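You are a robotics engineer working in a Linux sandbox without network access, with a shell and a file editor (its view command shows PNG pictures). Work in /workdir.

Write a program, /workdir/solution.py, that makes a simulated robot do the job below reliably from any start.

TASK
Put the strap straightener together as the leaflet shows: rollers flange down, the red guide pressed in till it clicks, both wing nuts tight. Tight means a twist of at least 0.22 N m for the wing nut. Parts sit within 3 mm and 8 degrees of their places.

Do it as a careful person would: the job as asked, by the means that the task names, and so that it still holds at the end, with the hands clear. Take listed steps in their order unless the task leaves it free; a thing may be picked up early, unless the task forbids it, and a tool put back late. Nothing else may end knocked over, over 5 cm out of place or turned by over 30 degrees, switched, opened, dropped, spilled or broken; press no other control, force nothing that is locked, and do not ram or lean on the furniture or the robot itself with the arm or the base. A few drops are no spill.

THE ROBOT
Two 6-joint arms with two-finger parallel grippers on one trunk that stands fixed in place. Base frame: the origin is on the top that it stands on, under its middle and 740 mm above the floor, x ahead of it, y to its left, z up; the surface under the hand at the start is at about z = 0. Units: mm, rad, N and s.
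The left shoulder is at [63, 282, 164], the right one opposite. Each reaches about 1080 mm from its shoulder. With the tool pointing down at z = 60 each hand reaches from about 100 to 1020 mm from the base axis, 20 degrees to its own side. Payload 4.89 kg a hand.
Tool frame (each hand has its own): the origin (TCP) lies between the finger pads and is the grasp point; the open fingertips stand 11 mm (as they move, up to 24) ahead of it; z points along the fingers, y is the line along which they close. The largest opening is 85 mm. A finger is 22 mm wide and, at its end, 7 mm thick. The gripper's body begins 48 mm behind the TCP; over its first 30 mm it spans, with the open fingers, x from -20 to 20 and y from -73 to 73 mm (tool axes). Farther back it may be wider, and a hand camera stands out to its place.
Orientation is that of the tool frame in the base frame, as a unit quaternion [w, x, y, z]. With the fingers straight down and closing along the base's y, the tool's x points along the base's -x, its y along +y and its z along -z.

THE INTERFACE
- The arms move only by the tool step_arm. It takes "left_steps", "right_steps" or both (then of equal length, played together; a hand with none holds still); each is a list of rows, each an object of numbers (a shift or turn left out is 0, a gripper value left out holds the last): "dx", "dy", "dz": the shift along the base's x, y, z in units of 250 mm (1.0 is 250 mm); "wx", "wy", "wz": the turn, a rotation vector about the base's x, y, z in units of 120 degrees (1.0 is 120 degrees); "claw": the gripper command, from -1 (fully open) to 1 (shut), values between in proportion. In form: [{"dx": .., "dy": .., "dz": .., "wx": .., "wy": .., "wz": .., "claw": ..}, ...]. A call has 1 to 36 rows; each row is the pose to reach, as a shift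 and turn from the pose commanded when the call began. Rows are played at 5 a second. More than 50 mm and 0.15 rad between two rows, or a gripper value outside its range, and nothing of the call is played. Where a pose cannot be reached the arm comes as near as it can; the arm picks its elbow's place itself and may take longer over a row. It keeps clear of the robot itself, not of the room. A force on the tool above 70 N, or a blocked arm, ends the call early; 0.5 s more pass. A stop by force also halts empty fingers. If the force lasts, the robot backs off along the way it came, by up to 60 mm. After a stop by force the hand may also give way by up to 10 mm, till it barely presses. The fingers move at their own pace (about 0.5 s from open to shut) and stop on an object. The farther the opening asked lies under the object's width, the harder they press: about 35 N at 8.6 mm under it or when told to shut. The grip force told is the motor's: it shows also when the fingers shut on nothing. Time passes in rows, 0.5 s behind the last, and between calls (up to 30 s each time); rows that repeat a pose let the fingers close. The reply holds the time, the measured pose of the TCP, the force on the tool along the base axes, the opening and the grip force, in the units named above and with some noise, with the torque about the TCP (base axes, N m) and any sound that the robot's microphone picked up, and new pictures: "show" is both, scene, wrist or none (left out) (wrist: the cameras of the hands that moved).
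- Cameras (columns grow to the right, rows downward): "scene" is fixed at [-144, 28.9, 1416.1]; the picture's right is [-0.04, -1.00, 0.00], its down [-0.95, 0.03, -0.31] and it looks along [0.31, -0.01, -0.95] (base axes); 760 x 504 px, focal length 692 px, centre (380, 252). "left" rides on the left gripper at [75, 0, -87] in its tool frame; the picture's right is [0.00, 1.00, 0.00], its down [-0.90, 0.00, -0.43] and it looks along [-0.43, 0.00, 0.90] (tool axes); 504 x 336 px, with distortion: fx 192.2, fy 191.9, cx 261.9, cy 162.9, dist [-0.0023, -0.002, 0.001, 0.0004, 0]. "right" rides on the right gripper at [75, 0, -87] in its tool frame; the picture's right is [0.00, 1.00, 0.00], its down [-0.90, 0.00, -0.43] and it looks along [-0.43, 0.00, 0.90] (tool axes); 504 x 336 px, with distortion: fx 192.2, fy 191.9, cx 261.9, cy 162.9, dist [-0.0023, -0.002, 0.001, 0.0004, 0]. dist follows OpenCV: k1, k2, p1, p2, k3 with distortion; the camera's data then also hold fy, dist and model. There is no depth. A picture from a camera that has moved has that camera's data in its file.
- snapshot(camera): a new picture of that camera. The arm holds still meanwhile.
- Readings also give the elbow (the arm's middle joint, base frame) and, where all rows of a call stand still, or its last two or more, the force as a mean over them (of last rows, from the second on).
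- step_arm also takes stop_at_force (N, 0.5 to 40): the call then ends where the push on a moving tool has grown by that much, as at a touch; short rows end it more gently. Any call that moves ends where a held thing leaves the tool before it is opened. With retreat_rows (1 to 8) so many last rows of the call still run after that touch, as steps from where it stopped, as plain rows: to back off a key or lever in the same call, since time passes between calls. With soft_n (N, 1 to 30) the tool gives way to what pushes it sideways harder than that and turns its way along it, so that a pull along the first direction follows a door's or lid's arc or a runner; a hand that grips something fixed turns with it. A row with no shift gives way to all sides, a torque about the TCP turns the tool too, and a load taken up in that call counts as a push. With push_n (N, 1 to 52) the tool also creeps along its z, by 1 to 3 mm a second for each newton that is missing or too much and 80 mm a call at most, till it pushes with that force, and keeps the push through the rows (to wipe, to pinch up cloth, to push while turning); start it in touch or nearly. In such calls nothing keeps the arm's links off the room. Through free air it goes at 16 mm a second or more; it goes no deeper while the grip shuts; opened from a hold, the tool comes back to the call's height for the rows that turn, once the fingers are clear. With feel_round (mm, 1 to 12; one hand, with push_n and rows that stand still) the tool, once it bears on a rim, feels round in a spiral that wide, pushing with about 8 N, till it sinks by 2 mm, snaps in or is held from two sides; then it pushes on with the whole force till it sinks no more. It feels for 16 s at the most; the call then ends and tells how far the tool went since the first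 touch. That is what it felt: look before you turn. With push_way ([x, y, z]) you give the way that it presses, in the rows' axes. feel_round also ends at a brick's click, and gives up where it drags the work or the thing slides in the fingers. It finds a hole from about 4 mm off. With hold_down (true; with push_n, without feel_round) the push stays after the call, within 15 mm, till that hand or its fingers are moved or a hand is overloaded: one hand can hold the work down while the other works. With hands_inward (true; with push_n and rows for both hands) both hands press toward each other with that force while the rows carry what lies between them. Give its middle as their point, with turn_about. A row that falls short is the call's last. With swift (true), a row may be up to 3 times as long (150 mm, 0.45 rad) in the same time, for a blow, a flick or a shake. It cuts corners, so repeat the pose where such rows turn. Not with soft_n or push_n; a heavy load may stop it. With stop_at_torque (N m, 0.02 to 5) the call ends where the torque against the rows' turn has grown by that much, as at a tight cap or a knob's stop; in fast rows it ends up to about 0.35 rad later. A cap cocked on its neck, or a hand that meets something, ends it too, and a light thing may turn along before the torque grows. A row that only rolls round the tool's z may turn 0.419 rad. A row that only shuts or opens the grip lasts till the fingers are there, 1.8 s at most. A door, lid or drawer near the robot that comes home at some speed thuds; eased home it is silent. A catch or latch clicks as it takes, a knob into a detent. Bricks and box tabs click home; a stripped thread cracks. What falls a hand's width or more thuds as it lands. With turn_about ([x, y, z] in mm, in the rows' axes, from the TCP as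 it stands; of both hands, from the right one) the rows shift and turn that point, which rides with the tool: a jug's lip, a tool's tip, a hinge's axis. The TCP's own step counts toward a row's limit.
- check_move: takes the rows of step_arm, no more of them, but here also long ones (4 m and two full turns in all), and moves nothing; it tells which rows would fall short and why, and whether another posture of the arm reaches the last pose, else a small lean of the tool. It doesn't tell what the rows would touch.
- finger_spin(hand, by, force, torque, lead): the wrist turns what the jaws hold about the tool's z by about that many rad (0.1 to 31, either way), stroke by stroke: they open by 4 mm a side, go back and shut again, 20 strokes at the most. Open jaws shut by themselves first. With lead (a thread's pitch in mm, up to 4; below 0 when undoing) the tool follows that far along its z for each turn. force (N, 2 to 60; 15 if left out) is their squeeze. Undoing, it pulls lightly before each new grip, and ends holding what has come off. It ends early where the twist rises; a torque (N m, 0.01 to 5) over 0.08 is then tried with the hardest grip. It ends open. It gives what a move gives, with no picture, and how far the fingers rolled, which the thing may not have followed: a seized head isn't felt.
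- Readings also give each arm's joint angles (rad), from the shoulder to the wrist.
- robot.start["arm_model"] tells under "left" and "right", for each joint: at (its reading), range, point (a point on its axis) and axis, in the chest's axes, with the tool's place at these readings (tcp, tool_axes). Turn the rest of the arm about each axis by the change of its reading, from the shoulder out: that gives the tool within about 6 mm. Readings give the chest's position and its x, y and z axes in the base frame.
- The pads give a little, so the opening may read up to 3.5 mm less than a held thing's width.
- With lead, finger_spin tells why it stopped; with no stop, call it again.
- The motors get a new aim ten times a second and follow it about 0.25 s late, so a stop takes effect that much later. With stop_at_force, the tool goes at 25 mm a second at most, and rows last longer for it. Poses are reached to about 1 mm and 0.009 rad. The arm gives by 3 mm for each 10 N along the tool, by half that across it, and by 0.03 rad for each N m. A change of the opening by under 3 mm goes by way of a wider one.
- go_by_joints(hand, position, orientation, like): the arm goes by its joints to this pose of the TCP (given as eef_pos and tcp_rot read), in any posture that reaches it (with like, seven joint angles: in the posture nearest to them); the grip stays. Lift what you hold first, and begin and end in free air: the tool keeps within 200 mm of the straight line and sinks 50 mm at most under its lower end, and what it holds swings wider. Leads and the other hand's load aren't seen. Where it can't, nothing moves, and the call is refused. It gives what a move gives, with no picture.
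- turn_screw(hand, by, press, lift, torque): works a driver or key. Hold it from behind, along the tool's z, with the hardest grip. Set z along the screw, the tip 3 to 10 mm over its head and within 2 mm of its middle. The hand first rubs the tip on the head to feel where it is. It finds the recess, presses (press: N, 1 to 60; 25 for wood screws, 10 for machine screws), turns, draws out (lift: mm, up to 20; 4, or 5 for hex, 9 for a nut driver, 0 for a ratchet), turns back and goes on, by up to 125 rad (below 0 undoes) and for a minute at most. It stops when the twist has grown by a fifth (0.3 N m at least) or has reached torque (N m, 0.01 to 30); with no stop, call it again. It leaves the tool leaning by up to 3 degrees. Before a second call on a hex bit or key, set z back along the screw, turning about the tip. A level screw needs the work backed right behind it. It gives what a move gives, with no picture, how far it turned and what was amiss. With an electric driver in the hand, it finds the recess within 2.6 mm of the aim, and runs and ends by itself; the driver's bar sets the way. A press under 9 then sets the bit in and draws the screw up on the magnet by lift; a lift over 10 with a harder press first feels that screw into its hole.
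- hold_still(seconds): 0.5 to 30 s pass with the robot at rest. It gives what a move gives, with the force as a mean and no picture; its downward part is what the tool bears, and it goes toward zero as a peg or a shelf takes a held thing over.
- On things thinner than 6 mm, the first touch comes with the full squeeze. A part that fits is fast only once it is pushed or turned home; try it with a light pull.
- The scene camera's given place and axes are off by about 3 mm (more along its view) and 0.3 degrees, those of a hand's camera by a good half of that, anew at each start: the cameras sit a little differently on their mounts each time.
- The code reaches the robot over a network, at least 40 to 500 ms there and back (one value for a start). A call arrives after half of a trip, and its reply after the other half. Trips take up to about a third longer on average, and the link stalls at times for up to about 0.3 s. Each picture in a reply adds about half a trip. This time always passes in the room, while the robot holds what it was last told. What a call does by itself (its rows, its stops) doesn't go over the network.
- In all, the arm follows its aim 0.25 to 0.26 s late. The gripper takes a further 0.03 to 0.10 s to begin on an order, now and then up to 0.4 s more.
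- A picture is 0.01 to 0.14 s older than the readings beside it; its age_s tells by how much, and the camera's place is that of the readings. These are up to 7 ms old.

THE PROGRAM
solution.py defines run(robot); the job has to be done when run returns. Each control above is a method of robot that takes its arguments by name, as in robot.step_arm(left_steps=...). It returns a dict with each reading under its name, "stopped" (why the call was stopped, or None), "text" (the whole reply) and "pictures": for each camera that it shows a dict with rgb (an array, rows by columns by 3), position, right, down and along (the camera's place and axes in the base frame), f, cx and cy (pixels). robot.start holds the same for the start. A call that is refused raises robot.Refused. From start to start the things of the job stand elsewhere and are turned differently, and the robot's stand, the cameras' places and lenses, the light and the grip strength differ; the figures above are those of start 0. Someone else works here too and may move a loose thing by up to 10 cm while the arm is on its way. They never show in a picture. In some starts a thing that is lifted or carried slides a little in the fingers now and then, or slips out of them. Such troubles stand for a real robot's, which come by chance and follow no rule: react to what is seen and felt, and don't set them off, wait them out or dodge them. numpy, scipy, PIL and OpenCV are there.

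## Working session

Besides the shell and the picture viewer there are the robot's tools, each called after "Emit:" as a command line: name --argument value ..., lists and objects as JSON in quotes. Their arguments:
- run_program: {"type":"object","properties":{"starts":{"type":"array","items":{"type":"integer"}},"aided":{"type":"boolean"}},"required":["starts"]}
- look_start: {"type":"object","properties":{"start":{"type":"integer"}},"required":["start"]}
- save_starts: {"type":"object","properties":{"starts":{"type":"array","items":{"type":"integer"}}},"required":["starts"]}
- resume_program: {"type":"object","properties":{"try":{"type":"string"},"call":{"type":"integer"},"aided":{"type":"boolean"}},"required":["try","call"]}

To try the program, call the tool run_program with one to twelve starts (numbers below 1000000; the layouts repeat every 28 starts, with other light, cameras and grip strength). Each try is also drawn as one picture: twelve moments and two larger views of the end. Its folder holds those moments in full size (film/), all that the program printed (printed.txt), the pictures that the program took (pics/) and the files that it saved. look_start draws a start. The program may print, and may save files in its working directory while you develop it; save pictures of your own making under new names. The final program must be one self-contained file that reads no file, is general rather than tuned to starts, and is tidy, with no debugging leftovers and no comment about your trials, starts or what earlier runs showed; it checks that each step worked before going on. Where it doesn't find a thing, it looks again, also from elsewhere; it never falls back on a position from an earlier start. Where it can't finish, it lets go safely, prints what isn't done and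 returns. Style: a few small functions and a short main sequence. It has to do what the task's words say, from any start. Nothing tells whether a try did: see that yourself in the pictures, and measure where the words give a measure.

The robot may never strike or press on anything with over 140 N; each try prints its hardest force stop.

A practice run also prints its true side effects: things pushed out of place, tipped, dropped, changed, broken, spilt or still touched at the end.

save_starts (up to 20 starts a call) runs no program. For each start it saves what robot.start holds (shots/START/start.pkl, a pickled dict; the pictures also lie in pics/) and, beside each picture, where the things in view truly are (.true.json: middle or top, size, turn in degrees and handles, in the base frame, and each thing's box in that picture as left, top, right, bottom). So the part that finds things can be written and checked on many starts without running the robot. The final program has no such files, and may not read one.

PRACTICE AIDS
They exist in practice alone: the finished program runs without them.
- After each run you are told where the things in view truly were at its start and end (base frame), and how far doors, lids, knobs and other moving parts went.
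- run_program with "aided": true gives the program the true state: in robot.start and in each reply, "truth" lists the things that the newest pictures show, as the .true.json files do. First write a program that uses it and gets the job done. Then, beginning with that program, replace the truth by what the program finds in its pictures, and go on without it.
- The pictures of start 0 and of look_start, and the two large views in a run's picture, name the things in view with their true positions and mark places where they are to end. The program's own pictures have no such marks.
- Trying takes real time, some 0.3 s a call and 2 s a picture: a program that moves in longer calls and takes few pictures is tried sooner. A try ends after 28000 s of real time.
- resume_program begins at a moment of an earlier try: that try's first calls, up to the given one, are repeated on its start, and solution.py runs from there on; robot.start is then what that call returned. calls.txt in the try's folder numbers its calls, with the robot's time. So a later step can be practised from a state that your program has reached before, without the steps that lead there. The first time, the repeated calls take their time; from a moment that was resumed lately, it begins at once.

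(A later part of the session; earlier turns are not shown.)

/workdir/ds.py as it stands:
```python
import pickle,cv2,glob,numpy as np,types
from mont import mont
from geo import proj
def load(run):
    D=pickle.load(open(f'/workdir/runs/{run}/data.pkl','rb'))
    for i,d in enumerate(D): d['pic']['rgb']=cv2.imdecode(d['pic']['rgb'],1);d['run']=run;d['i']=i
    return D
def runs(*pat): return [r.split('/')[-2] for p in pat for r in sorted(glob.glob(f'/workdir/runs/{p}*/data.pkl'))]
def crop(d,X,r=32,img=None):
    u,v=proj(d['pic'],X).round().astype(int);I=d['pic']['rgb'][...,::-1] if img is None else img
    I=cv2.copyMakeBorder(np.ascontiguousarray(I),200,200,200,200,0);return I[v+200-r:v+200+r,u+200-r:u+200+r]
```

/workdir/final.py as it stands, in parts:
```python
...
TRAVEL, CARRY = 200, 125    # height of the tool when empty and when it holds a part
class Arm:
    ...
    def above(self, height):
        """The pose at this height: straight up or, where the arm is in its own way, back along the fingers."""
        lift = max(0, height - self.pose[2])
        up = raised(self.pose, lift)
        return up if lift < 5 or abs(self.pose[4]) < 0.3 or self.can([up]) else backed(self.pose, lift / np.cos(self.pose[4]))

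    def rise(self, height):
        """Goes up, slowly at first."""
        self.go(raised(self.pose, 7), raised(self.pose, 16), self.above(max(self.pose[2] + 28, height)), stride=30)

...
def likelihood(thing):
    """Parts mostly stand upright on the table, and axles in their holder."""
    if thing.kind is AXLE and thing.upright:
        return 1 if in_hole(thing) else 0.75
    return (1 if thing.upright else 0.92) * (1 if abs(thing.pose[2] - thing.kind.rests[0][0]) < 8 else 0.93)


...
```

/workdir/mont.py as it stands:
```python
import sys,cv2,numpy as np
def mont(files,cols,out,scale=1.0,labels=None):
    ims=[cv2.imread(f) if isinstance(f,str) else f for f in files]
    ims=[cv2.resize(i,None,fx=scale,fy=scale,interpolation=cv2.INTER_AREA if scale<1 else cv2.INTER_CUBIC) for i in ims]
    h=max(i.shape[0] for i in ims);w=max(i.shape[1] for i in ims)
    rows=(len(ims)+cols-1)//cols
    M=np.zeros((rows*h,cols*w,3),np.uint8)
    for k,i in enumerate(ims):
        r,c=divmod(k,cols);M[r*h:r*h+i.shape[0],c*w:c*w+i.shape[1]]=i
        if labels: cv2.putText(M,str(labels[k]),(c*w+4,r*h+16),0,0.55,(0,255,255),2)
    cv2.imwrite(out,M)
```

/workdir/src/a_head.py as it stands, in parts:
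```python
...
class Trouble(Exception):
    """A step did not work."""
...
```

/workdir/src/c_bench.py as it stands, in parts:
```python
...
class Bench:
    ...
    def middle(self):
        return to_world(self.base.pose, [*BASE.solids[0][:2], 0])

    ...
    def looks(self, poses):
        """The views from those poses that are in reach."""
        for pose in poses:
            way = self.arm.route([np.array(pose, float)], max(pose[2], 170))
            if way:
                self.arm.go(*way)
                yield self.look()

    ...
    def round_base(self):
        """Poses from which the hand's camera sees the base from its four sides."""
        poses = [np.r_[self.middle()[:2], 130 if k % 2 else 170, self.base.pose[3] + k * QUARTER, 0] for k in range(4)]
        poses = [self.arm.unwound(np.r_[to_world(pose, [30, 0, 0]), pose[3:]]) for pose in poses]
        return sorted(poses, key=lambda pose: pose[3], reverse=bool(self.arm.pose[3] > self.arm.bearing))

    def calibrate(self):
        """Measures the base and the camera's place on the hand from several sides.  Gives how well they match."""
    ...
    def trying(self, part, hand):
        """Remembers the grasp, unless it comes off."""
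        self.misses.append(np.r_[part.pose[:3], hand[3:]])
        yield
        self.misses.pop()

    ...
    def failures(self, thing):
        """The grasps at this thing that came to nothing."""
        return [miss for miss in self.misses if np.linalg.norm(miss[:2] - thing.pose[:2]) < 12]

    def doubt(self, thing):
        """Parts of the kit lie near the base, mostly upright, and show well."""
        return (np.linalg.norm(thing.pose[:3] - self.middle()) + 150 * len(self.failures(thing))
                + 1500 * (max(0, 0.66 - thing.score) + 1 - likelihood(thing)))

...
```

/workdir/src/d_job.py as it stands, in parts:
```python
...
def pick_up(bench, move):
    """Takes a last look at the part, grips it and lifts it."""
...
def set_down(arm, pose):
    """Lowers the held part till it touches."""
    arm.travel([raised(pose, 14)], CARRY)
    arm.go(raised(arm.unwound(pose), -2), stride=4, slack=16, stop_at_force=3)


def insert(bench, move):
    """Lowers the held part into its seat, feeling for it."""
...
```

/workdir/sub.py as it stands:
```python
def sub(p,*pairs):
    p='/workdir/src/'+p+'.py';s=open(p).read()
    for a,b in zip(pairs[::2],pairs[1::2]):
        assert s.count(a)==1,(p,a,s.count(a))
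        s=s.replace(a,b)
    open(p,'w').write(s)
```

```bash
cd /workdir; cat t30.py; cat t25.py; python3 t30.py 029 | cut -c1-200 | head -60
```

```text
import pickle,sys,re,numpy as np,glob
from off import *
for r in ds.runs(*sys.argv[1:]):
    D=pickle.load(open(f'runs/{r}/data.pkl','rb'))
    L=open(f'runs/{r}/log.txt').read().split('\n')
    for l in L:
        if 'TROUBLE' in l and ('DROPPED' in l or 'left the tool' in l):
            t=float(l.split()[0]);idx=[i for i,d in enumerate(D) if d['clock']>t][:4]
            if not idx: continue
            seen={};b=D[idx[0]]['base']
            for i in idx:
                for x in D[i]['truth'] or []:
                    if x['name'] in('axle','roller','brass spacer','wing nut','strap guide','cover plate'):
                        c=np.array(x['centre']);k=(x['name'],*(c/3).round())
                        if not any(n==x['name'] and np.linalg.norm(c-y)<3 for n,y,_ in seen.values()): seen[k]=(x['name'],c,x)
            out=[]
            for n,c,x in seen.values():
                u=to_local(b,c);usual={'axle':(28,30),'roller':(11,),'brass spacer':(11,),'wing nut':(10,),'strap guide':(17,),'cover plate':(17,)}[n]
                seat=any(np.linalg.norm(u[:2]-s.at[:2])<2.5 and abs(u[2]-s.at[2]+8*(n=='wing nut'))<2 and n.split()[-1][:4] in s.kind.name+' plat' for s in leaflet())
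                if (min(abs(c[2]-h) for h in usual)>1.2 or x['tilt']>5) and not (seat and x['tilt']<5): out.append('%s %s t%s'%(n,u.round().astype(int).tolist(),x['tilt']))
            print(r[4:],idx[0],re.sub(r'.*TROUBLE \S+','',l)[:42],'->',out)
from off import *
import sys
D=ds.load(sys.argv[1]);ims=[]
for i in eval(sys.argv[2]):
    d=D[i];v=mkview(d);I=overlay(v,[],1)
    I=cv2.resize(d['pic']['rgb'][40:300,110:410,::-1],None,fx=1.7,fy=1.7,interpolation=cv2.INTER_CUBIC);cv2.putText(I,str(i),(5,20),0,.7,(0,255,255),2);ims.append(I)
while len(ims)%3: ims.append(ims[0]*0)
cv2.imwrite('v/a.png',np.vstack([np.hstack(ims[i:i+3]) for i in range(0,len(ims),3)]))
start11 75  DROPPED guide 12 at [171.7, 27.6, 61.6, 1 -> ['roller [-52, 1, 29] t0', 'roller [31, 29, 29] t0', 'roller [60, 2, 29] t0', 'roller [-25, 29, 29] t0', 'roller [3, 2, 29] t0', 'brass spacer 
start11 90  DROPPED cover 13 at [204.6, -97.0, 98.3,  -> ['cover plate [2, 12, 58] t12']
start11 96  stopped in row 5 (right hand): the held t -> ['cover plate [3, 14, 67] t90']
start12 79  DROPPED guide 12 at [269.3, 96.0, 63.8, 1 -> ['roller [-25, 27, 29] t0', 'roller [31, 27, 29] t0']
start12 108  DROPPED wing nut 14 at [300.0, 56.5, 96.6 -> []
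start12 129  stopped in row 14 (left hand): the held t -> []
start12 140  DROPPED wing nut 15 at [294.8, -118.9, 97 -> ['wing nut [175, 43, 7] t121']
start12 155  DROPPED wing nut 15 at [299.1, -117.1, 12 -> ['wing nut [69, 96, 14] t180']
start14 33  DROPPED axle 4 at [245.2, -38.2, 125.0, 1 -> ['axle [58, 21, 22] t90']
start14 232  DROPPED wing nut 14 at [279.7, 104.3, 104 -> ['wing nut [-106, 9, 43] t123']
start14 251  DROPPED wing nut 14 at [280.8, 104.3, 103 -> ['wing nut [-108, -12, 28] t180', 'wing nut [-119, 96, 7] t121']
start14 292  DROPPED wing nut 14 at [279.6, 104.5, 94. -> ['wing nut [-108, -12, 28] t180', 'wing nut [-95, 26, 61] t65']
start16 17  DROPPED axle 1 at [283.8, -88.6, 125.0, - -> ['axle [-40, 40, 22] t90']
start16 74  stopped in row 1 (left hand): the held th -> ['axle [-370, 38, 4] t90']
start19 29  DROPPED axle 3 at [268.7, 71.4, 124.9, 53 -> ['axle [-71, 92, 4] t90']
start19 302  DROPPED wing nut 14 at [262.5, 127.9, 93. -> ['axle [55, -1, 30] t180', 'wing nut [-81, 24, 62] t62']
start19 321  DROPPED wing nut 14 at [262.9, 131.4, 98. -> ['axle [55, -1, 30] t180', 'wing nut [174, 53, 7] t121', 'wing nut [-108, 47, 28] t0']
start21 33  DROPPED axle 4 at [237.1, -101.0, 82.5, 1 -> ['axle [54, -23, 22] t90']
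start21 187  DROPPED wing nut 14 at [282.6, 41.3, 101. -> ['axle [57, -1, 30] t180', 'wing nut [-81, 96, 7] t121']
start21 201  DROPPED wing nut 14 at [279.4, 40.8, 125. -> ['axle [57, 0, 30] t180', 'wing nut [-81, 96, 7] t121', 'wing nut [-107, 29, 26] t90']
start22 30  DROPPED axle 3 at [253.3, -15.3, 125.0, 7 -> ['axle [20, 30, 22] t90']
start22 202  DROPPED wing nut 14 at [267.2, 111.3, 125 -> ['wing nut [-85, 71, 10] t78']
start22 217  DROPPED wing nut 14 at [263.5, 109.1, 125 -> ['wing nut [-85, 71, 10] t78', 'wing nut [-62, 26, 53] t121']
```

```bash
cd /workdir; f(){ awk -v a=$2 -v b=$3 '$1>=a && $1<=b' runs/$1/log.txt | grep THINGS | while read l; do echo "$l" | cut -c1-7 | tr '\n' ' '; echo "$l" | grep -oE "axl\([^)]*\) [0-9.]+" | tr '\n' ' '; echo; done; }; f 029_start14 360 530; f 029_start19 340 560; f 029_start16 760 960;  for s in 21 22; do echo == $s; ./ev 029_start$s 0 1300 150 | grep -E "TROUBLE|RELAY|SURVEY|CALIB|GROUP" | sed 's/assemble\///; s/ cpu.*//' | head -24; done
```

```text
368.0 T axl(263,327,4 y-60 t90 s0) 0.59 axl(517,434,4 y-84 t90 s0) 0.67 axl(119,571,28 y12 t0 s0) 0.48 axl(109,577,28 y45 t0 s0) 0.43 axl(154,574,28 y-47 t0 s0) 0.40 axl(113,460,23 y-47 t0 s0) 0.37 axl(-40,99,23 y83 t0 s0) 0.42 axl(143,559,23 y-7 t0 s0) 0.35 axl(62,-350,4 y177 t90 s0) 0.55 axl(-49,232,23 y132 t0 s0) 0.43 axl(510,415,28 y-108 t0 s0) 0.50 
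461.5 T axl(521,442,4 y-91 t90 s0) 0.63 axl(319,296,23 y25 t0 s0) 0.59 axl(506,408,28 y-108 t0 s0) 0.53 axl(133,572,28 y12 t0 s0) 0.41 axl(-39,97,23 y92 t0 s0) 0.42 axl(465,381,23 y21 t0 s0) 0.54 axl(119,571,28 y12 t0 s0) 0.48 axl(109,577,28 y45 t0 s0) 0.43 axl(154,574,28 y-47 t0 s0) 0.40 axl(143,559,23 y-7 t0 s0) 0.35 axl(62,-350,4 y177 t90 s0) 0.55 axl(-49,232,23 y132 t0 s0) 0.43 
487.9 T axl(516,433,4 y-86 t90 s0) 0.68 axl(510,418,28 y-108 t0 s0) 0.50 axl(319,297,23 y25 t0 s0) 0.56 axl(506,408,28 y-108 t0 s0) 0.53 axl(-39,97,23 y92 t0 s0) 0.42 axl(62,-350,4 y177 t90 s0) 0.55 
521.7 T axl(-39,100,23 y92 t0 s0) 0.52 axl(516,433,4 y-86 t90 s0) 0.68 axl(510,418,28 y-108 t0 s0) 0.50 axl(506,408,28 y-108 t0 s0) 0.53 axl(62,-350,4 y177 t90 s0) 0.55 
341.9 T axl(383,-96,4 y29 t90 s0) 0.62 axl(252,370,28 y-96 t0 s0) 0.60 
416.9 T axl(136,-441,28 y34 t0 s0) 0.38 axl(252,370,28 y-96 t0 s0) 0.60 
478.4 T axl(322,-248,23 y-42 t0 s0) 0.61 axl(54,-445,28 y115 t0 s0) 0.36 
508.8 T axl(320,-248,23 y-30 t0 s0) 0.59 axl(35,33,4 y-57 t90 s0) 0.47 axl(54,-445,28 y115 t0 s0) 0.36 
555.1 T axl(321,-249,23 y-30 t0 s0) 0.58 axl(35,33,4 y-57 t90 s0) 0.47 axl(54,-445,28 y115 t0 s0) 0.36 
770.0 T axl(540,428,4 y83 t90 s0) 0.71 axl(320,142,23 y-4 t0 s0) 0.58 axl(482,361,23 y-140 t0 s0) 0.61 
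804.7 T axl(537,422,4 y90 t90 s0) 0.63 axl(320,142,23 y173 t0 s0) 0.54 axl(-50,-91,23 y-109 t0 s0) 0.40 
840.9 T axl(536,422,4 y94 t90 s0) 0.72 axl(319,142,23 y173 t0 s0) 0.52 axl(180,538,28 y60 t0 s0) 0.37 axl(497,280,23 y-122 t0 s0) 0.60 
905.4 T axl(318,140,23 y-28 t0 s0) 0.53 axl(536,422,4 y94 t90 s0) 0.72 axl(180,538,28 y60 t0 s0) 0.37 axl(497,280,23 y-122 t0 s0) 0.60 
955.1 T axl(318,139,23 y-28 t0 s0) 0.48 axl(536,422,4 y94 t90 s0) 0.72 axl(180,538,28 y60 t0 s0) 0.37 axl(497,280,23 y-122 t0 s0) 0.60 
== 21
  34.7 CALIB left 0.84 [-0.4  1.2 -3.9] [241.3, -46.3, 0.0, -95.3, 0.0]
 102.2 GROUP [4, 14, 14, 14, 15]
 272.6 CALIB right 0.87 [ 1.2  0.1 -3.8] [241.2, -44.9, 0.0, -95.5, 0.0]
 310.2 TROUBLE insert DROPPED axle 4 at [237.1, -101.0, 82.5, 144.5, 0.0]
 331.3 SURVEY 1111000000000000 axl(213,-95,22 y147 t90 s0) 0.67
 331.3 PLAN axl(213,-95,22 y147 t90 s0) 0.67 right RELAY [213.3, -94.9, 40.1, 56.5, 0.0] [290.0, 326.1, 22.2, 390.0, 0.0] w 46.00000000000006 cost 115
 402.4 SURVEY 1111000000000000
 486.1 TROUBLE choose/plan no grasp is in reach
 542.7 SURVEY 1111000000000000
 690.8 PLAN axl(290,326,4 y-60 t90 s0) 0.53 left RELAY [301.7, 304.9, 25.5, -59.9, -45.0] [268.5, -243.9, 47.0, 0.0, 45.0] w 8 cost 0
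 701.1 PLAN axl(290,324,4 y-60 t90 s0) 0.57 left RELAY [302.0, 303.3, 25.5, -59.9, -45.0] [268.5, -243.9, 47.0, 0.0, 45.0] w 8 cost 0
 757.6 SURVEY 1111000000000000
 874.9 TROUBLE choose/refind the part is not where it was seen
 900.5 SURVEY 1111000000000000
1082.8 SURVEY 1111100000000000
== 22
  32.1 CALIB left 0.93 [-0.7 -0.9  1.4] [229.7, 24.1, 0.0, -91.4, 0.0]
  91.6 GROUP [3, 14, 14, 15, 15]
 215.9 SURVEY 1110000000000000
 271.5 TROUBLE insert DROPPED axle 3 at [253.3, -15.3, 125.0, 73.6, 22.5]
 290.1 SURVEY 1110000000000000 axl(260,3,22 y140 t90 s0) 0.86
 290.1 PLAN axl(260,3,22 y140 t90 s0) 0.86 left RELAY [260.1, 3.0, 43.2, -40.2, 0.0] [350.0, 276.3, 24.8, 450.0, 0.0] w 7.901506724761134 cost 122
 348.3 SURVEY 1110000000000000
 401.1 CALIB right 0.89 [ 2.1 -0.7 -4. ] [230.6, 23.1, 0.0, -91.4, 0.0]
 458.2 PLAN axl(352,275,4 y89 t90 s0) 0.60 right RELAY [351.9, 253.7, 26.8, 88.9, 33.8] [267.2, 245.7, 44.6, 180.0, -56.2] w 8 cost 0
 482.9 PLAN axl(352,276,4 y-90 t90 s0) 0.57 right RELAY [352.3, 254.0, 26.8, 89.7, 33.8] [267.2, 245.7, 44.6, 180.0, -56.2] w 8 cost 0
 534.1 SURVEY 1111000000000000
 716.3 SURVEY 1111000000000000
 826.8 TROUBLE choose/refind the part is not where it was seen
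 849.3 SURVEY 1111000000000000
1128.4 SURVEY 1111100000000000
```

```bash
cd /workdir; cp -r src src_029; python3 - <<'E'
from sub import sub
sub('c_bench','''        self.overviews, self.misses, self.handled = [], [], set()
''','''        self.overviews, self.misses, self.handled = [], [], set()
        self.released = []                      # parts where they left the hand, outside a seat
''',
'''        """Parts of the kit lie near the base, mostly upright, and show well."""
        return (np.linalg.norm(thing.pose[:3] - self.middle()) + 150 * len(self.failures(thing))
                + 1500 * (max(0, 0.66 - thing.score) + 1 - likelihood(thing)))
''','''        """Parts show well.  They lie near the base and mostly upright, or else near where they left the hand."""
        unusual = np.linalg.norm(thing.pose[:3] - self.middle()) + 1500 * (1 - likelihood(thing))
        strayed = [2 * np.linalg.norm(thing.pose[:2] - part.pose[:2]) for part in self.released if part.kind is thing.kind]
        return min([unusual, *strayed]) + 1500 * max(0, 0.66 - thing.score)
''',
'''            parts = [t for t in self.things if t.kind is kind and self.doubt(t) < limit]
            if parts:
                return min(parts, key=self.doubt)
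''','''            doubts = {t: self.doubt(t) + 150 * len(self.failures(t)) for t in self.things if t.kind is kind}
            if min(doubts.values(), default=limit) < limit:
                return min(doubts, key=doubts.get)
''',
'''        risk = 70 if part.score > 0.6 and likelihood(part) == 1 else 250    # only a sure part is worth reaching into the unknown
''','''        risk = 70 if self.doubt(part) < 500 else 250    # only a sure part is worth reaching into the unknown
''',
'''        views = list(self.looks([self.arm.above(TRAVEL), *self.round_base()]))
''','''        views = list(self.looks([self.arm.above(TRAVEL), *self.round_base()]))
        if not self.arm.calibrated:
            self.calibrate()
''')
sub('d_job','''    with bench.trying(move.part, move.pick):
        pick_up(bench, move)
    arm = bench.arm
    try:
        if move.seat:
            insert(bench, move)
        else:
            set_down(arm, move.place)
    except Trouble:
        if arm.opening > max(3, move.grasp.width - 6):
            arm.rise(CARRY)
            set_down(arm, move.pick)
        raise
    return bool(move.seat)
''','''    with bench.trying(move.part, move.pick):
        pick_up(bench, move)
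    arm = bench.arm
    try:
        if move.seat:
            insert(bench, move)
            return True
        set_down(arm, move.place)
    except Trouble:
        if arm.opening > max(3, move.grasp.width - 6):
            arm.rise(CARRY)
            set_down(arm, move.pick)
        raise
    return False
''')
E
cat sub.py; grep -n "handled" src/*.py | cut -c1-160
```

```text
def sub(p,*pairs):
    p='/workdir/src/'+p+'.py';s=open(p).read()
    for a,b in zip(pairs[::2],pairs[1::2]):
        assert s.count(a)==1,(p,a,s.count(a))
        s=s.replace(a,b)
    open(p,'w').write(s)
src/c_bench.py:13:        self.overviews, self.misses, self.handled = [], [], set()
src/c_bench.py:188:            if kind in self.handled and (stray := self.inspect(kind, views)):
src/d_job.py:197:    bench.handled.add(part.kind)
```

```bash
cd /workdir; python3 - <<'E'
from sub import sub
sub('c_bench','''        self.overviews, self.misses, self.handled = [], [], set()
        self.released = []                      # parts where they left the hand, outside a seat
''','''        self.handled = []                       # parts at the places where they were last in the hand
        self.overviews, self.misses = [], []
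''','for part in self.released if','for part in self.handled if',
'''            if kind in self.handled and (stray''','''            if any(part.kind is kind for part in self.handled) and (stray''')
sub('d_job','''    with bench.trying(move.part, move.pick):
        pick_up(bench, move)
    arm = bench.arm
    try:
        if move.seat:
            insert(bench, move)
            return True
        set_down(arm, move.place)
    except Trouble:
        if arm.opening > max(3, move.grasp.width - 6):
            arm.rise(CARRY)
            set_down(arm, move.pick)
        raise
    return False
''','''    with bench.trying(move.part, move.pick):
        pick_up(bench, move)
    try:
        bench.arm.rise(CARRY)
        deliver(bench, move)
    finally:
        bench.handled.append(replace(move.part, pose=bench.arm.pose))
    return bool(move.seat)
''','''def bring(bench, seat):
''','''def deliver(bench, move):
    """Takes the held part to its goal or, failing that, back to where it was."""
    arm = bench.arm
    try:
        if move.seat:
            insert(bench, move)
        else:
            set_down(arm, move.place)
    except Trouble:
        if arm.opening > max(3, move.grasp.width - 6):
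            arm.rise(CARRY)
            set_down(arm, move.pick)
        raise


def bring(bench, seat):
''','''    bench.handled.add(part.kind)
''','','''        raise Trouble('the fingers did not close on the part')
    arm.rise(CARRY)
''','''        raise Trouble('the fingers did not close on the part')
''','"""Takes a last look at the part, grips it and lifts it."""','"""Takes a last look at the part and grips it."""')
E
grep -n "handled" rb.py t42.py off.py | cut -c1-200; ./ev 029_start12 1000 3000 170 | grep -vE "PIC|THINGS|ONBASE|pick_up/grip" | sed 's/assemble\///' | grep -E "TROUBLE|tighten|SURVEY|PLAN" | awk '{k=$3; if(k==p && $3 ~ /tighten/){n++} else {if(n)print "   ...",n; n=0; print}; p=k}' | head -70
```

```text
t42.py:13:        b.handled={s.kind for s in b.seats[:sum(g[0]['filled'])+1]};V=[mkview(d) for d in g];b.looks=lambda p:V;b.arm.can=lambda w:True
1017.8 PLAN cov(379,-26,17 y268 t0 s0) 0.77 left seat [378.6, -26.4, 28.0, 88.0, 0.0] [281.0, -29.7, 54.0, -268.8, 0.0] w 55 cost 43
1074.8 SURVEY 1111111111111100 cpu 148
1074.8 PLAN win(440,-116,10 y178 t0 s0) 0.61 left seat [440.1, -116.0, 24.7, -2.0, 0.0] [295.4, 59.3, 78.7, -88.9, 0.0] w 38 cost 0
1094.8 PLAN win(441,-117,10 y-2 t0 s0) 0.69 left seat [441.4, -116.5, 24.7, -1.9, 0.0] [295.4, 59.3, 78.7, -88.9, 0.0] w 38 cost 15
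1099.9 TROUBLE pick_up the part has gone
1127.5 SURVEY 1111111111111100 cpu 157
1127.5 PLAN win(372,-174,10 y192 t0 s0) 0.61 left seat [371.9, -174.4, 26.3, -77.7, 0.0] [295.7, 59.2, 80.3, 1.0, 0.0] w 15 cost 0
1142.7 PLAN win(373,-175,10 y12 t0 s0) 0.72 left seat [373.0, -175.1, 26.3, -77.7, 0.0] [295.7, 59.2, 80.3, 1.0, 0.0] w 15 cost 0
1178.3 TROUBLE insert DROPPED wing nut 14 at [300.0, 56.5, 96.6, 93.0, 0.0]
1200.9 SURVEY 1111111111111100 cpu 172
1200.9 PLAN win(336,42,10 y199 t0 s0) 0.65 left seat [336.4, 42.4, 24.7, 19.2, 0.0] [295.4, 58.9, 78.7, -88.9, 0.0] w 38 cost 29
1225.3 PLAN win(337,43,10 y19 t0 s0) 0.71 left seat [337.2, 42.9, 24.7, -160.6, 0.0] [295.4, 58.9, 78.7, -88.9, 0.0] w 38 cost 29
1241.6 TROUBLE pick_up/go stopped in row 3 (left hand): TOUCH
1266.4 SURVEY 1111111111111100 cpu 186
1266.4 PLAN win(337,43,10 y19 t0 s0) 0.65 left seat [336.6, 42.6, 24.7, 18.9, 0.0] [295.5, 58.9, 78.7, -89.0, 0.0] w 38 cost 44
1286.1 PLAN win(337,43,10 y19 t0 s0) 0.74 left seat [336.8, 43.2, 24.7, 19.2, 0.0] [295.5, 58.9, 78.7, -89.0, 0.0] w 38 cost 44
1296.0 TROUBLE pick_up/go stopped in row 3 (left hand): TOUCH
1322.7 SURVEY 1111111111111100 cpu 200
1322.7 PLAN win(152,-203,10 y-61 t0 s0) 0.54 left seat [151.9, -202.5, 26.3, -151.5, 0.0] [295.4, 58.8, 80.3, 1.1, 0.0] w 15 cost 0
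1341.2 PLAN win(150,-203,10 y164 t0 s0) 0.63 left seat [149.9, -202.8, 26.3, -106.4, 0.0] [295.4, 58.8, 80.3, 1.1, 0.0] w 15 cost 0
1362.4 TROUBLE insert/travel/go stopped in row 14 (left hand): the held thing left the tool
1388.2 SURVEY 1111111111111100 cpu 213
1388.2 PLAN win(188,-136,10 y35 t0 s0) 0.67 left seat [188.1, -136.2, 26.3, -55.4, 0.0] [295.6, 58.7, 80.3, 1.0, 0.0] w 15 cost 0
1408.6 PLAN win(187,-137,10 y34 t0 s0) 0.72 left seat [187.5, -137.1, 26.3, -56.2, 0.0] [295.6, 58.7, 80.3, 1.0, 0.0] w 15 cost 0
1442.6 l tighten/roll/step {'stop_at_torque': 0.25} [294.9, 58.0, 80.1] w 15.3 F [-0.4, -5.0, -0.4] 
   ... 12
1557.8 l tighten/twist {'seconds': 0.5} [294.1, 60.3, 73.3] w 15.6 F [-0.5, -0.1, 0.0] 
   ... 11
1582.4 PLAN win(336,43,10 y19 t0 s0) 0.67 left seat [336.3, 42.5, 24.7, -160.9, 0.0] [298.7, -116.9, 78.7, -88.7, 0.0] w 38 cost 68
1593.2 PLAN win(337,43,10 y19 t0 s0) 0.71 left seat [336.9, 42.9, 24.7, -161.5, 0.0] [298.7, -116.9, 78.7, -88.7, 0.0] w 38 cost 64
1624.8 TROUBLE insert DROPPED wing nut 15 at [294.8, -118.9, 97.1, 78.9, 0.0]
1648.2 SURVEY 1111111111111110 cpu 226
1684.1 PLAN win(311,-203,6 y103 t120 s0) 0.54 right RELAY [314.3, -217.3, 22.3, -77.1, -56.2] [311.3, 208.2, 23.2, 300.0, 40.0] w 38 cost 2
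1696.9 PLAN win(310,-203,6 y104 t120 s0) 0.56 right RELAY [313.9, -218.0, 22.3, -76.2, -56.2] [311.3, 208.2, 23.2, 300.0, 40.0] w 38 cost 2
1758.2 SURVEY 1111111111111110 cpu 247
1758.2 PLAN win(319,199,10 y-59 t0 s0) 0.69 right seat [319.4, 198.5, 24.7, 121.0, 0.0] [298.3, -116.7, 78.7, 91.5, 0.0] w 38 cost 0
1772.8 PLAN win(319,199,10 y121 t0 s0) 0.63 right seat [319.5, 199.1, 26.3, 31.1, 0.0] [298.3, -116.7, 80.3, 1.5, 0.0] w 15 cost 0
1806.7 TROUBLE insert DROPPED wing nut 15 at [299.1, -117.1, 125.0, 163.3, 0.0]
1829.8 SURVEY 1111111111111110 cpu 257
1829.8 PLAN win(359,-94,28 y196 t0 s0) 0.44 right seat [359.3, -93.5, 44.3, -74.4, 0.0] [298.3, -116.7, 80.3, 1.4, 0.0] w 15 cost 0
1853.4 PLAN win(359,-94,28 y203 t0 s0) 0.38 right seat [358.6, -94.1, 42.7, 23.0, 0.0] [298.3, -116.7, 78.7, 91.4, 0.0] w 38 cost 0
1870.2 TROUBLE pick_up the fingers did not close on the part
1898.5 SURVEY 1111111111111110 cpu 269
1935.2 PLAN win(362,-91,10 y156 t0 s0) 0.55 right seat [361.7, -90.7, 24.7, -23.9, 0.0] [298.3, -116.7, 78.7, -88.6, 0.0] w 38 cost 56
1953.2 PLAN win(356,-93,28 y14 t0 s0) 0.58 right seat [356.2, -92.5, 44.3, -76.4, 0.0] [298.3, -116.7, 80.3, 1.4, 0.0] w 15 cost 0
1998.2 r tighten/roll/step {'stop_at_torque': 0.25} [298.0, -117.1, 85.1] w 15.2 F [-4.5, 1.1, 0.9] 
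   ... 19
2183.2 TROUBLE tighten the nut does not come tight
2207.6 SURVEY 1111111111111110 win(298,-120,50 y44 t120 s0) 0.42 cpu 292
2207.6 PLAN win(298,-120,50 y44 t120 s0) 0.42 right RELAY [308.1, -129.8, 70.4, -45.6, -22.5] [327.1, -238.7, 27.1, 300.0, -22.5] w 21.02418823418951 cost 109
2272.8 SURVEY 1111111111111110 cpu 306
2304.5 PLAN win(322,-227,10 y222 t0 s0) 0.42 right seat [321.9, -226.6, 24.7, 42.2, 0.0] [298.6, -116.2, 78.7, 91.5, 0.0] w 38 cost 0
2322.2 PLAN win(324,-223,10 y18 t0 s0) 0.61 right seat [323.7, -222.6, 26.3, 108.3, 0.0] [298.6, -116.2, 80.3, 1.5, 0.0] w 15 cost 0
2330.8 TROUBLE pick_up the part has gone
2358.2 SURVEY 1111111111111110 cpu 327
2437.5 TROUBLE choose/plan no grasp is in reach
2491.6 SURVEY 1111111111111110 cpu 379
2636.1 PLAN win(323,-227,10 y49 t0 s0) 0.62 left seat [322.5, -227.3, 26.3, -41.1, 0.0] [298.6, -116.1, 80.3, 1.5, 0.0] w 15 cost 0
2652.9 PLAN win(325,-229,10 y49 t0 s0) 0.61 left seat [324.9, -228.8, 26.3, -41.0, 0.0] [298.6, -116.1, 80.3, 1.5, 0.0] w 15 cost 0
2696.0 l tighten/roll/step {'stop_at_torque': 0.25} [301.3, -115.0, 72.8] w 15.2 F [6.1, -10.0, 2.4] 
   ... 1
2706.7 TROUBLE tighten the fingers have lost the nut
2733.4 SURVEY 1111111111111110 cpu 433
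2733.4 PLAN win(353,-144,6 y138 t120 s0) 0.50 left RELAY [352.5, -143.8, 23.4, -42.4, 0.0] [290.0, -224.9, 23.3, 300.0, 0.0] w 37.900000000000034 cost 100
2760.8 PLAN win(353,-144,6 y136 t120 s0) 0.55 left RELAY [353.5, -144.3, 23.4, -43.7, 0.0] [290.0, -224.9, 23.3, 300.0, 0.0] w 37.90000000000005 cost 100
2819.5 SURVEY 1111111111111110 cpu 456
2853.6 PLAN win(289,-223,6 y120 t120 s0) 0.62 right RELAY [296.5, -235.7, 22.3, -59.9, -56.2] [328.7, -239.9, 23.2, 120.0, 40.0] w 38 cost 3
2870.9 PLAN win(290,-223,6 y120 t120 s0) 0.58 right RELAY [297.3, -236.1, 22.3, -60.1, -56.2] [328.7, -239.9, 23.2, 120.0, 40.0] w 38 cost 2
2941.1 SURVEY 1111111111111110 cpu 482
2941.1 PLAN win(324,-226,10 y121 t0 s0) 0.68 right seat [324.1, -226.0, 24.7, -58.8, 0.0] [298.9, -114.6, 78.7, -88.3, 0.0] w 38 cost 0
```

```bash
cd /workdir; ./mk z_dev; python3 -m pyflakes final.py 2>/dev/null | head; cat rb.py | head -40; nproc; free -g | head -2
```

```text
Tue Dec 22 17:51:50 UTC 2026
# rebuild a bench offline at a moment of a run
from off import *
import re,sys,pickle
KN={k.name[:3]:k for k in PARTS}
def parse(s):
    out=[]
    for m in re.finditer(r'(\w\w\w)\((-?\d+),(-?\d+),(-?\d+) y(-?\d+) t(-?\d+) s(-?\d+)\) (-?[\d.]+)',s):
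        k=KN[m[1]];x,y,z,yaw,t,sp,sc=map(float,m.groups()[1:])
        h,t,sp=min(k.rests,key=lambda r:abs(np.degrees(r[1])-t)+abs(np.degrees(r[2])-sp)+.01*min(abs(z-r[0]-f) for f in (0,18)))
        fl=min((0,18,39,46,53),key=lambda f:abs(z-h-f))
        out.append(Thing(k,np.r_[x,y,fl+h if abs(z-h-fl)<1 else z,np.radians(yaw),t],sp,fl,sc))
    return out
def rebuild(run,t):
    D=[d for d in ds.load(run) if d['clock']<=t+.05];L=[l for l in open(f'runs/{run}/log.txt') if float(l.split()[0])<=t+.05]
    b=Bench(FakeRobot(D[-1]['reply']));b.base=Thing(BASE,D[-1]['base'].copy())
    for s,f in zip(b.seats,D[-1]['filled']): s.filled=f
    b.overviews=[mkview(d) for d in D if re.search('find_base/looks|sweep|comb|survey',d['tag'])];del b.overviews[12:-16]
    b.things=parse([l for l in L if 'THINGS' in l][-1])
    for a in b.arms: a.parked=a.name!=D[-1]['hand']
    b.arm=[a for a in b.arms if not a.parked][0]
    return b,D,L
def f1(a): return np.round(np.r_[a[:3],np.degrees(a[3:])]).astype(int).tolist()
if __name__=='__main__':
    b,D,L=rebuild(sys.argv[1],float(sys.argv[2]))
    p=parse([l for l in L if 'PLAN' in l][-1])[0];b.things=[t for t in b.things if np.linalg.norm(t.pose[:2]-p.pose[:2])>10]+[p]
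    seat=[s for s in b.seats if not s.filled][0]
    print([ (t.kind.name[:3],f1(t.pose)) for t in b.things]);print([f1(s)[:2] for s in b.free_spots(p)])
    gs=aligned_grasps(p,(lambda spin,_:seat_goals(seat,b.base,spin)) if p.upright else lambda spin,lean:turned_goals(b,p,lean))
    for g in gs:
        c=b.crowding(g.picks,g.width+g.play,p,False);pl=[hand_for(x,g.hold) for x in g.goals];c2=b.crowding(pl,g.width+5,p,p.upright)
        st=lambda q:min(a.strain(q) for a in b.arms)
        i=np.argmin(c+[st(q) for q in g.picks]);j=np.argmin(c2+[st(q) for q in pl])
        print('pick',f1(g.picks[i]),'%.0f+%.0f'%(c[i],st(g.picks[i])),'place',f1(pl[j]),'%.0f+%.0f'%(c2[j],st(pl[j])))
    for g in options(b,p,seat):
        t0=time.time();r=ranked(b.arms,g);print('group',len(r),'%.1fs'%(time.time()-t0))
        for a,m in r[:4]: print('  ',a.name,bool(m.seat),f1(np.array(m.pick)),f1(np.array(m.place)),'w%.0f c%.0f'%(m.grasp.width,m.cost),'%.0f %.0f'%(a.strain(np.array(m.pick)),a.strain(np.array(m.place))))
2
               total        used        free      shared  buff/cache   available
Mem:               3           0           3           0           0           3
```

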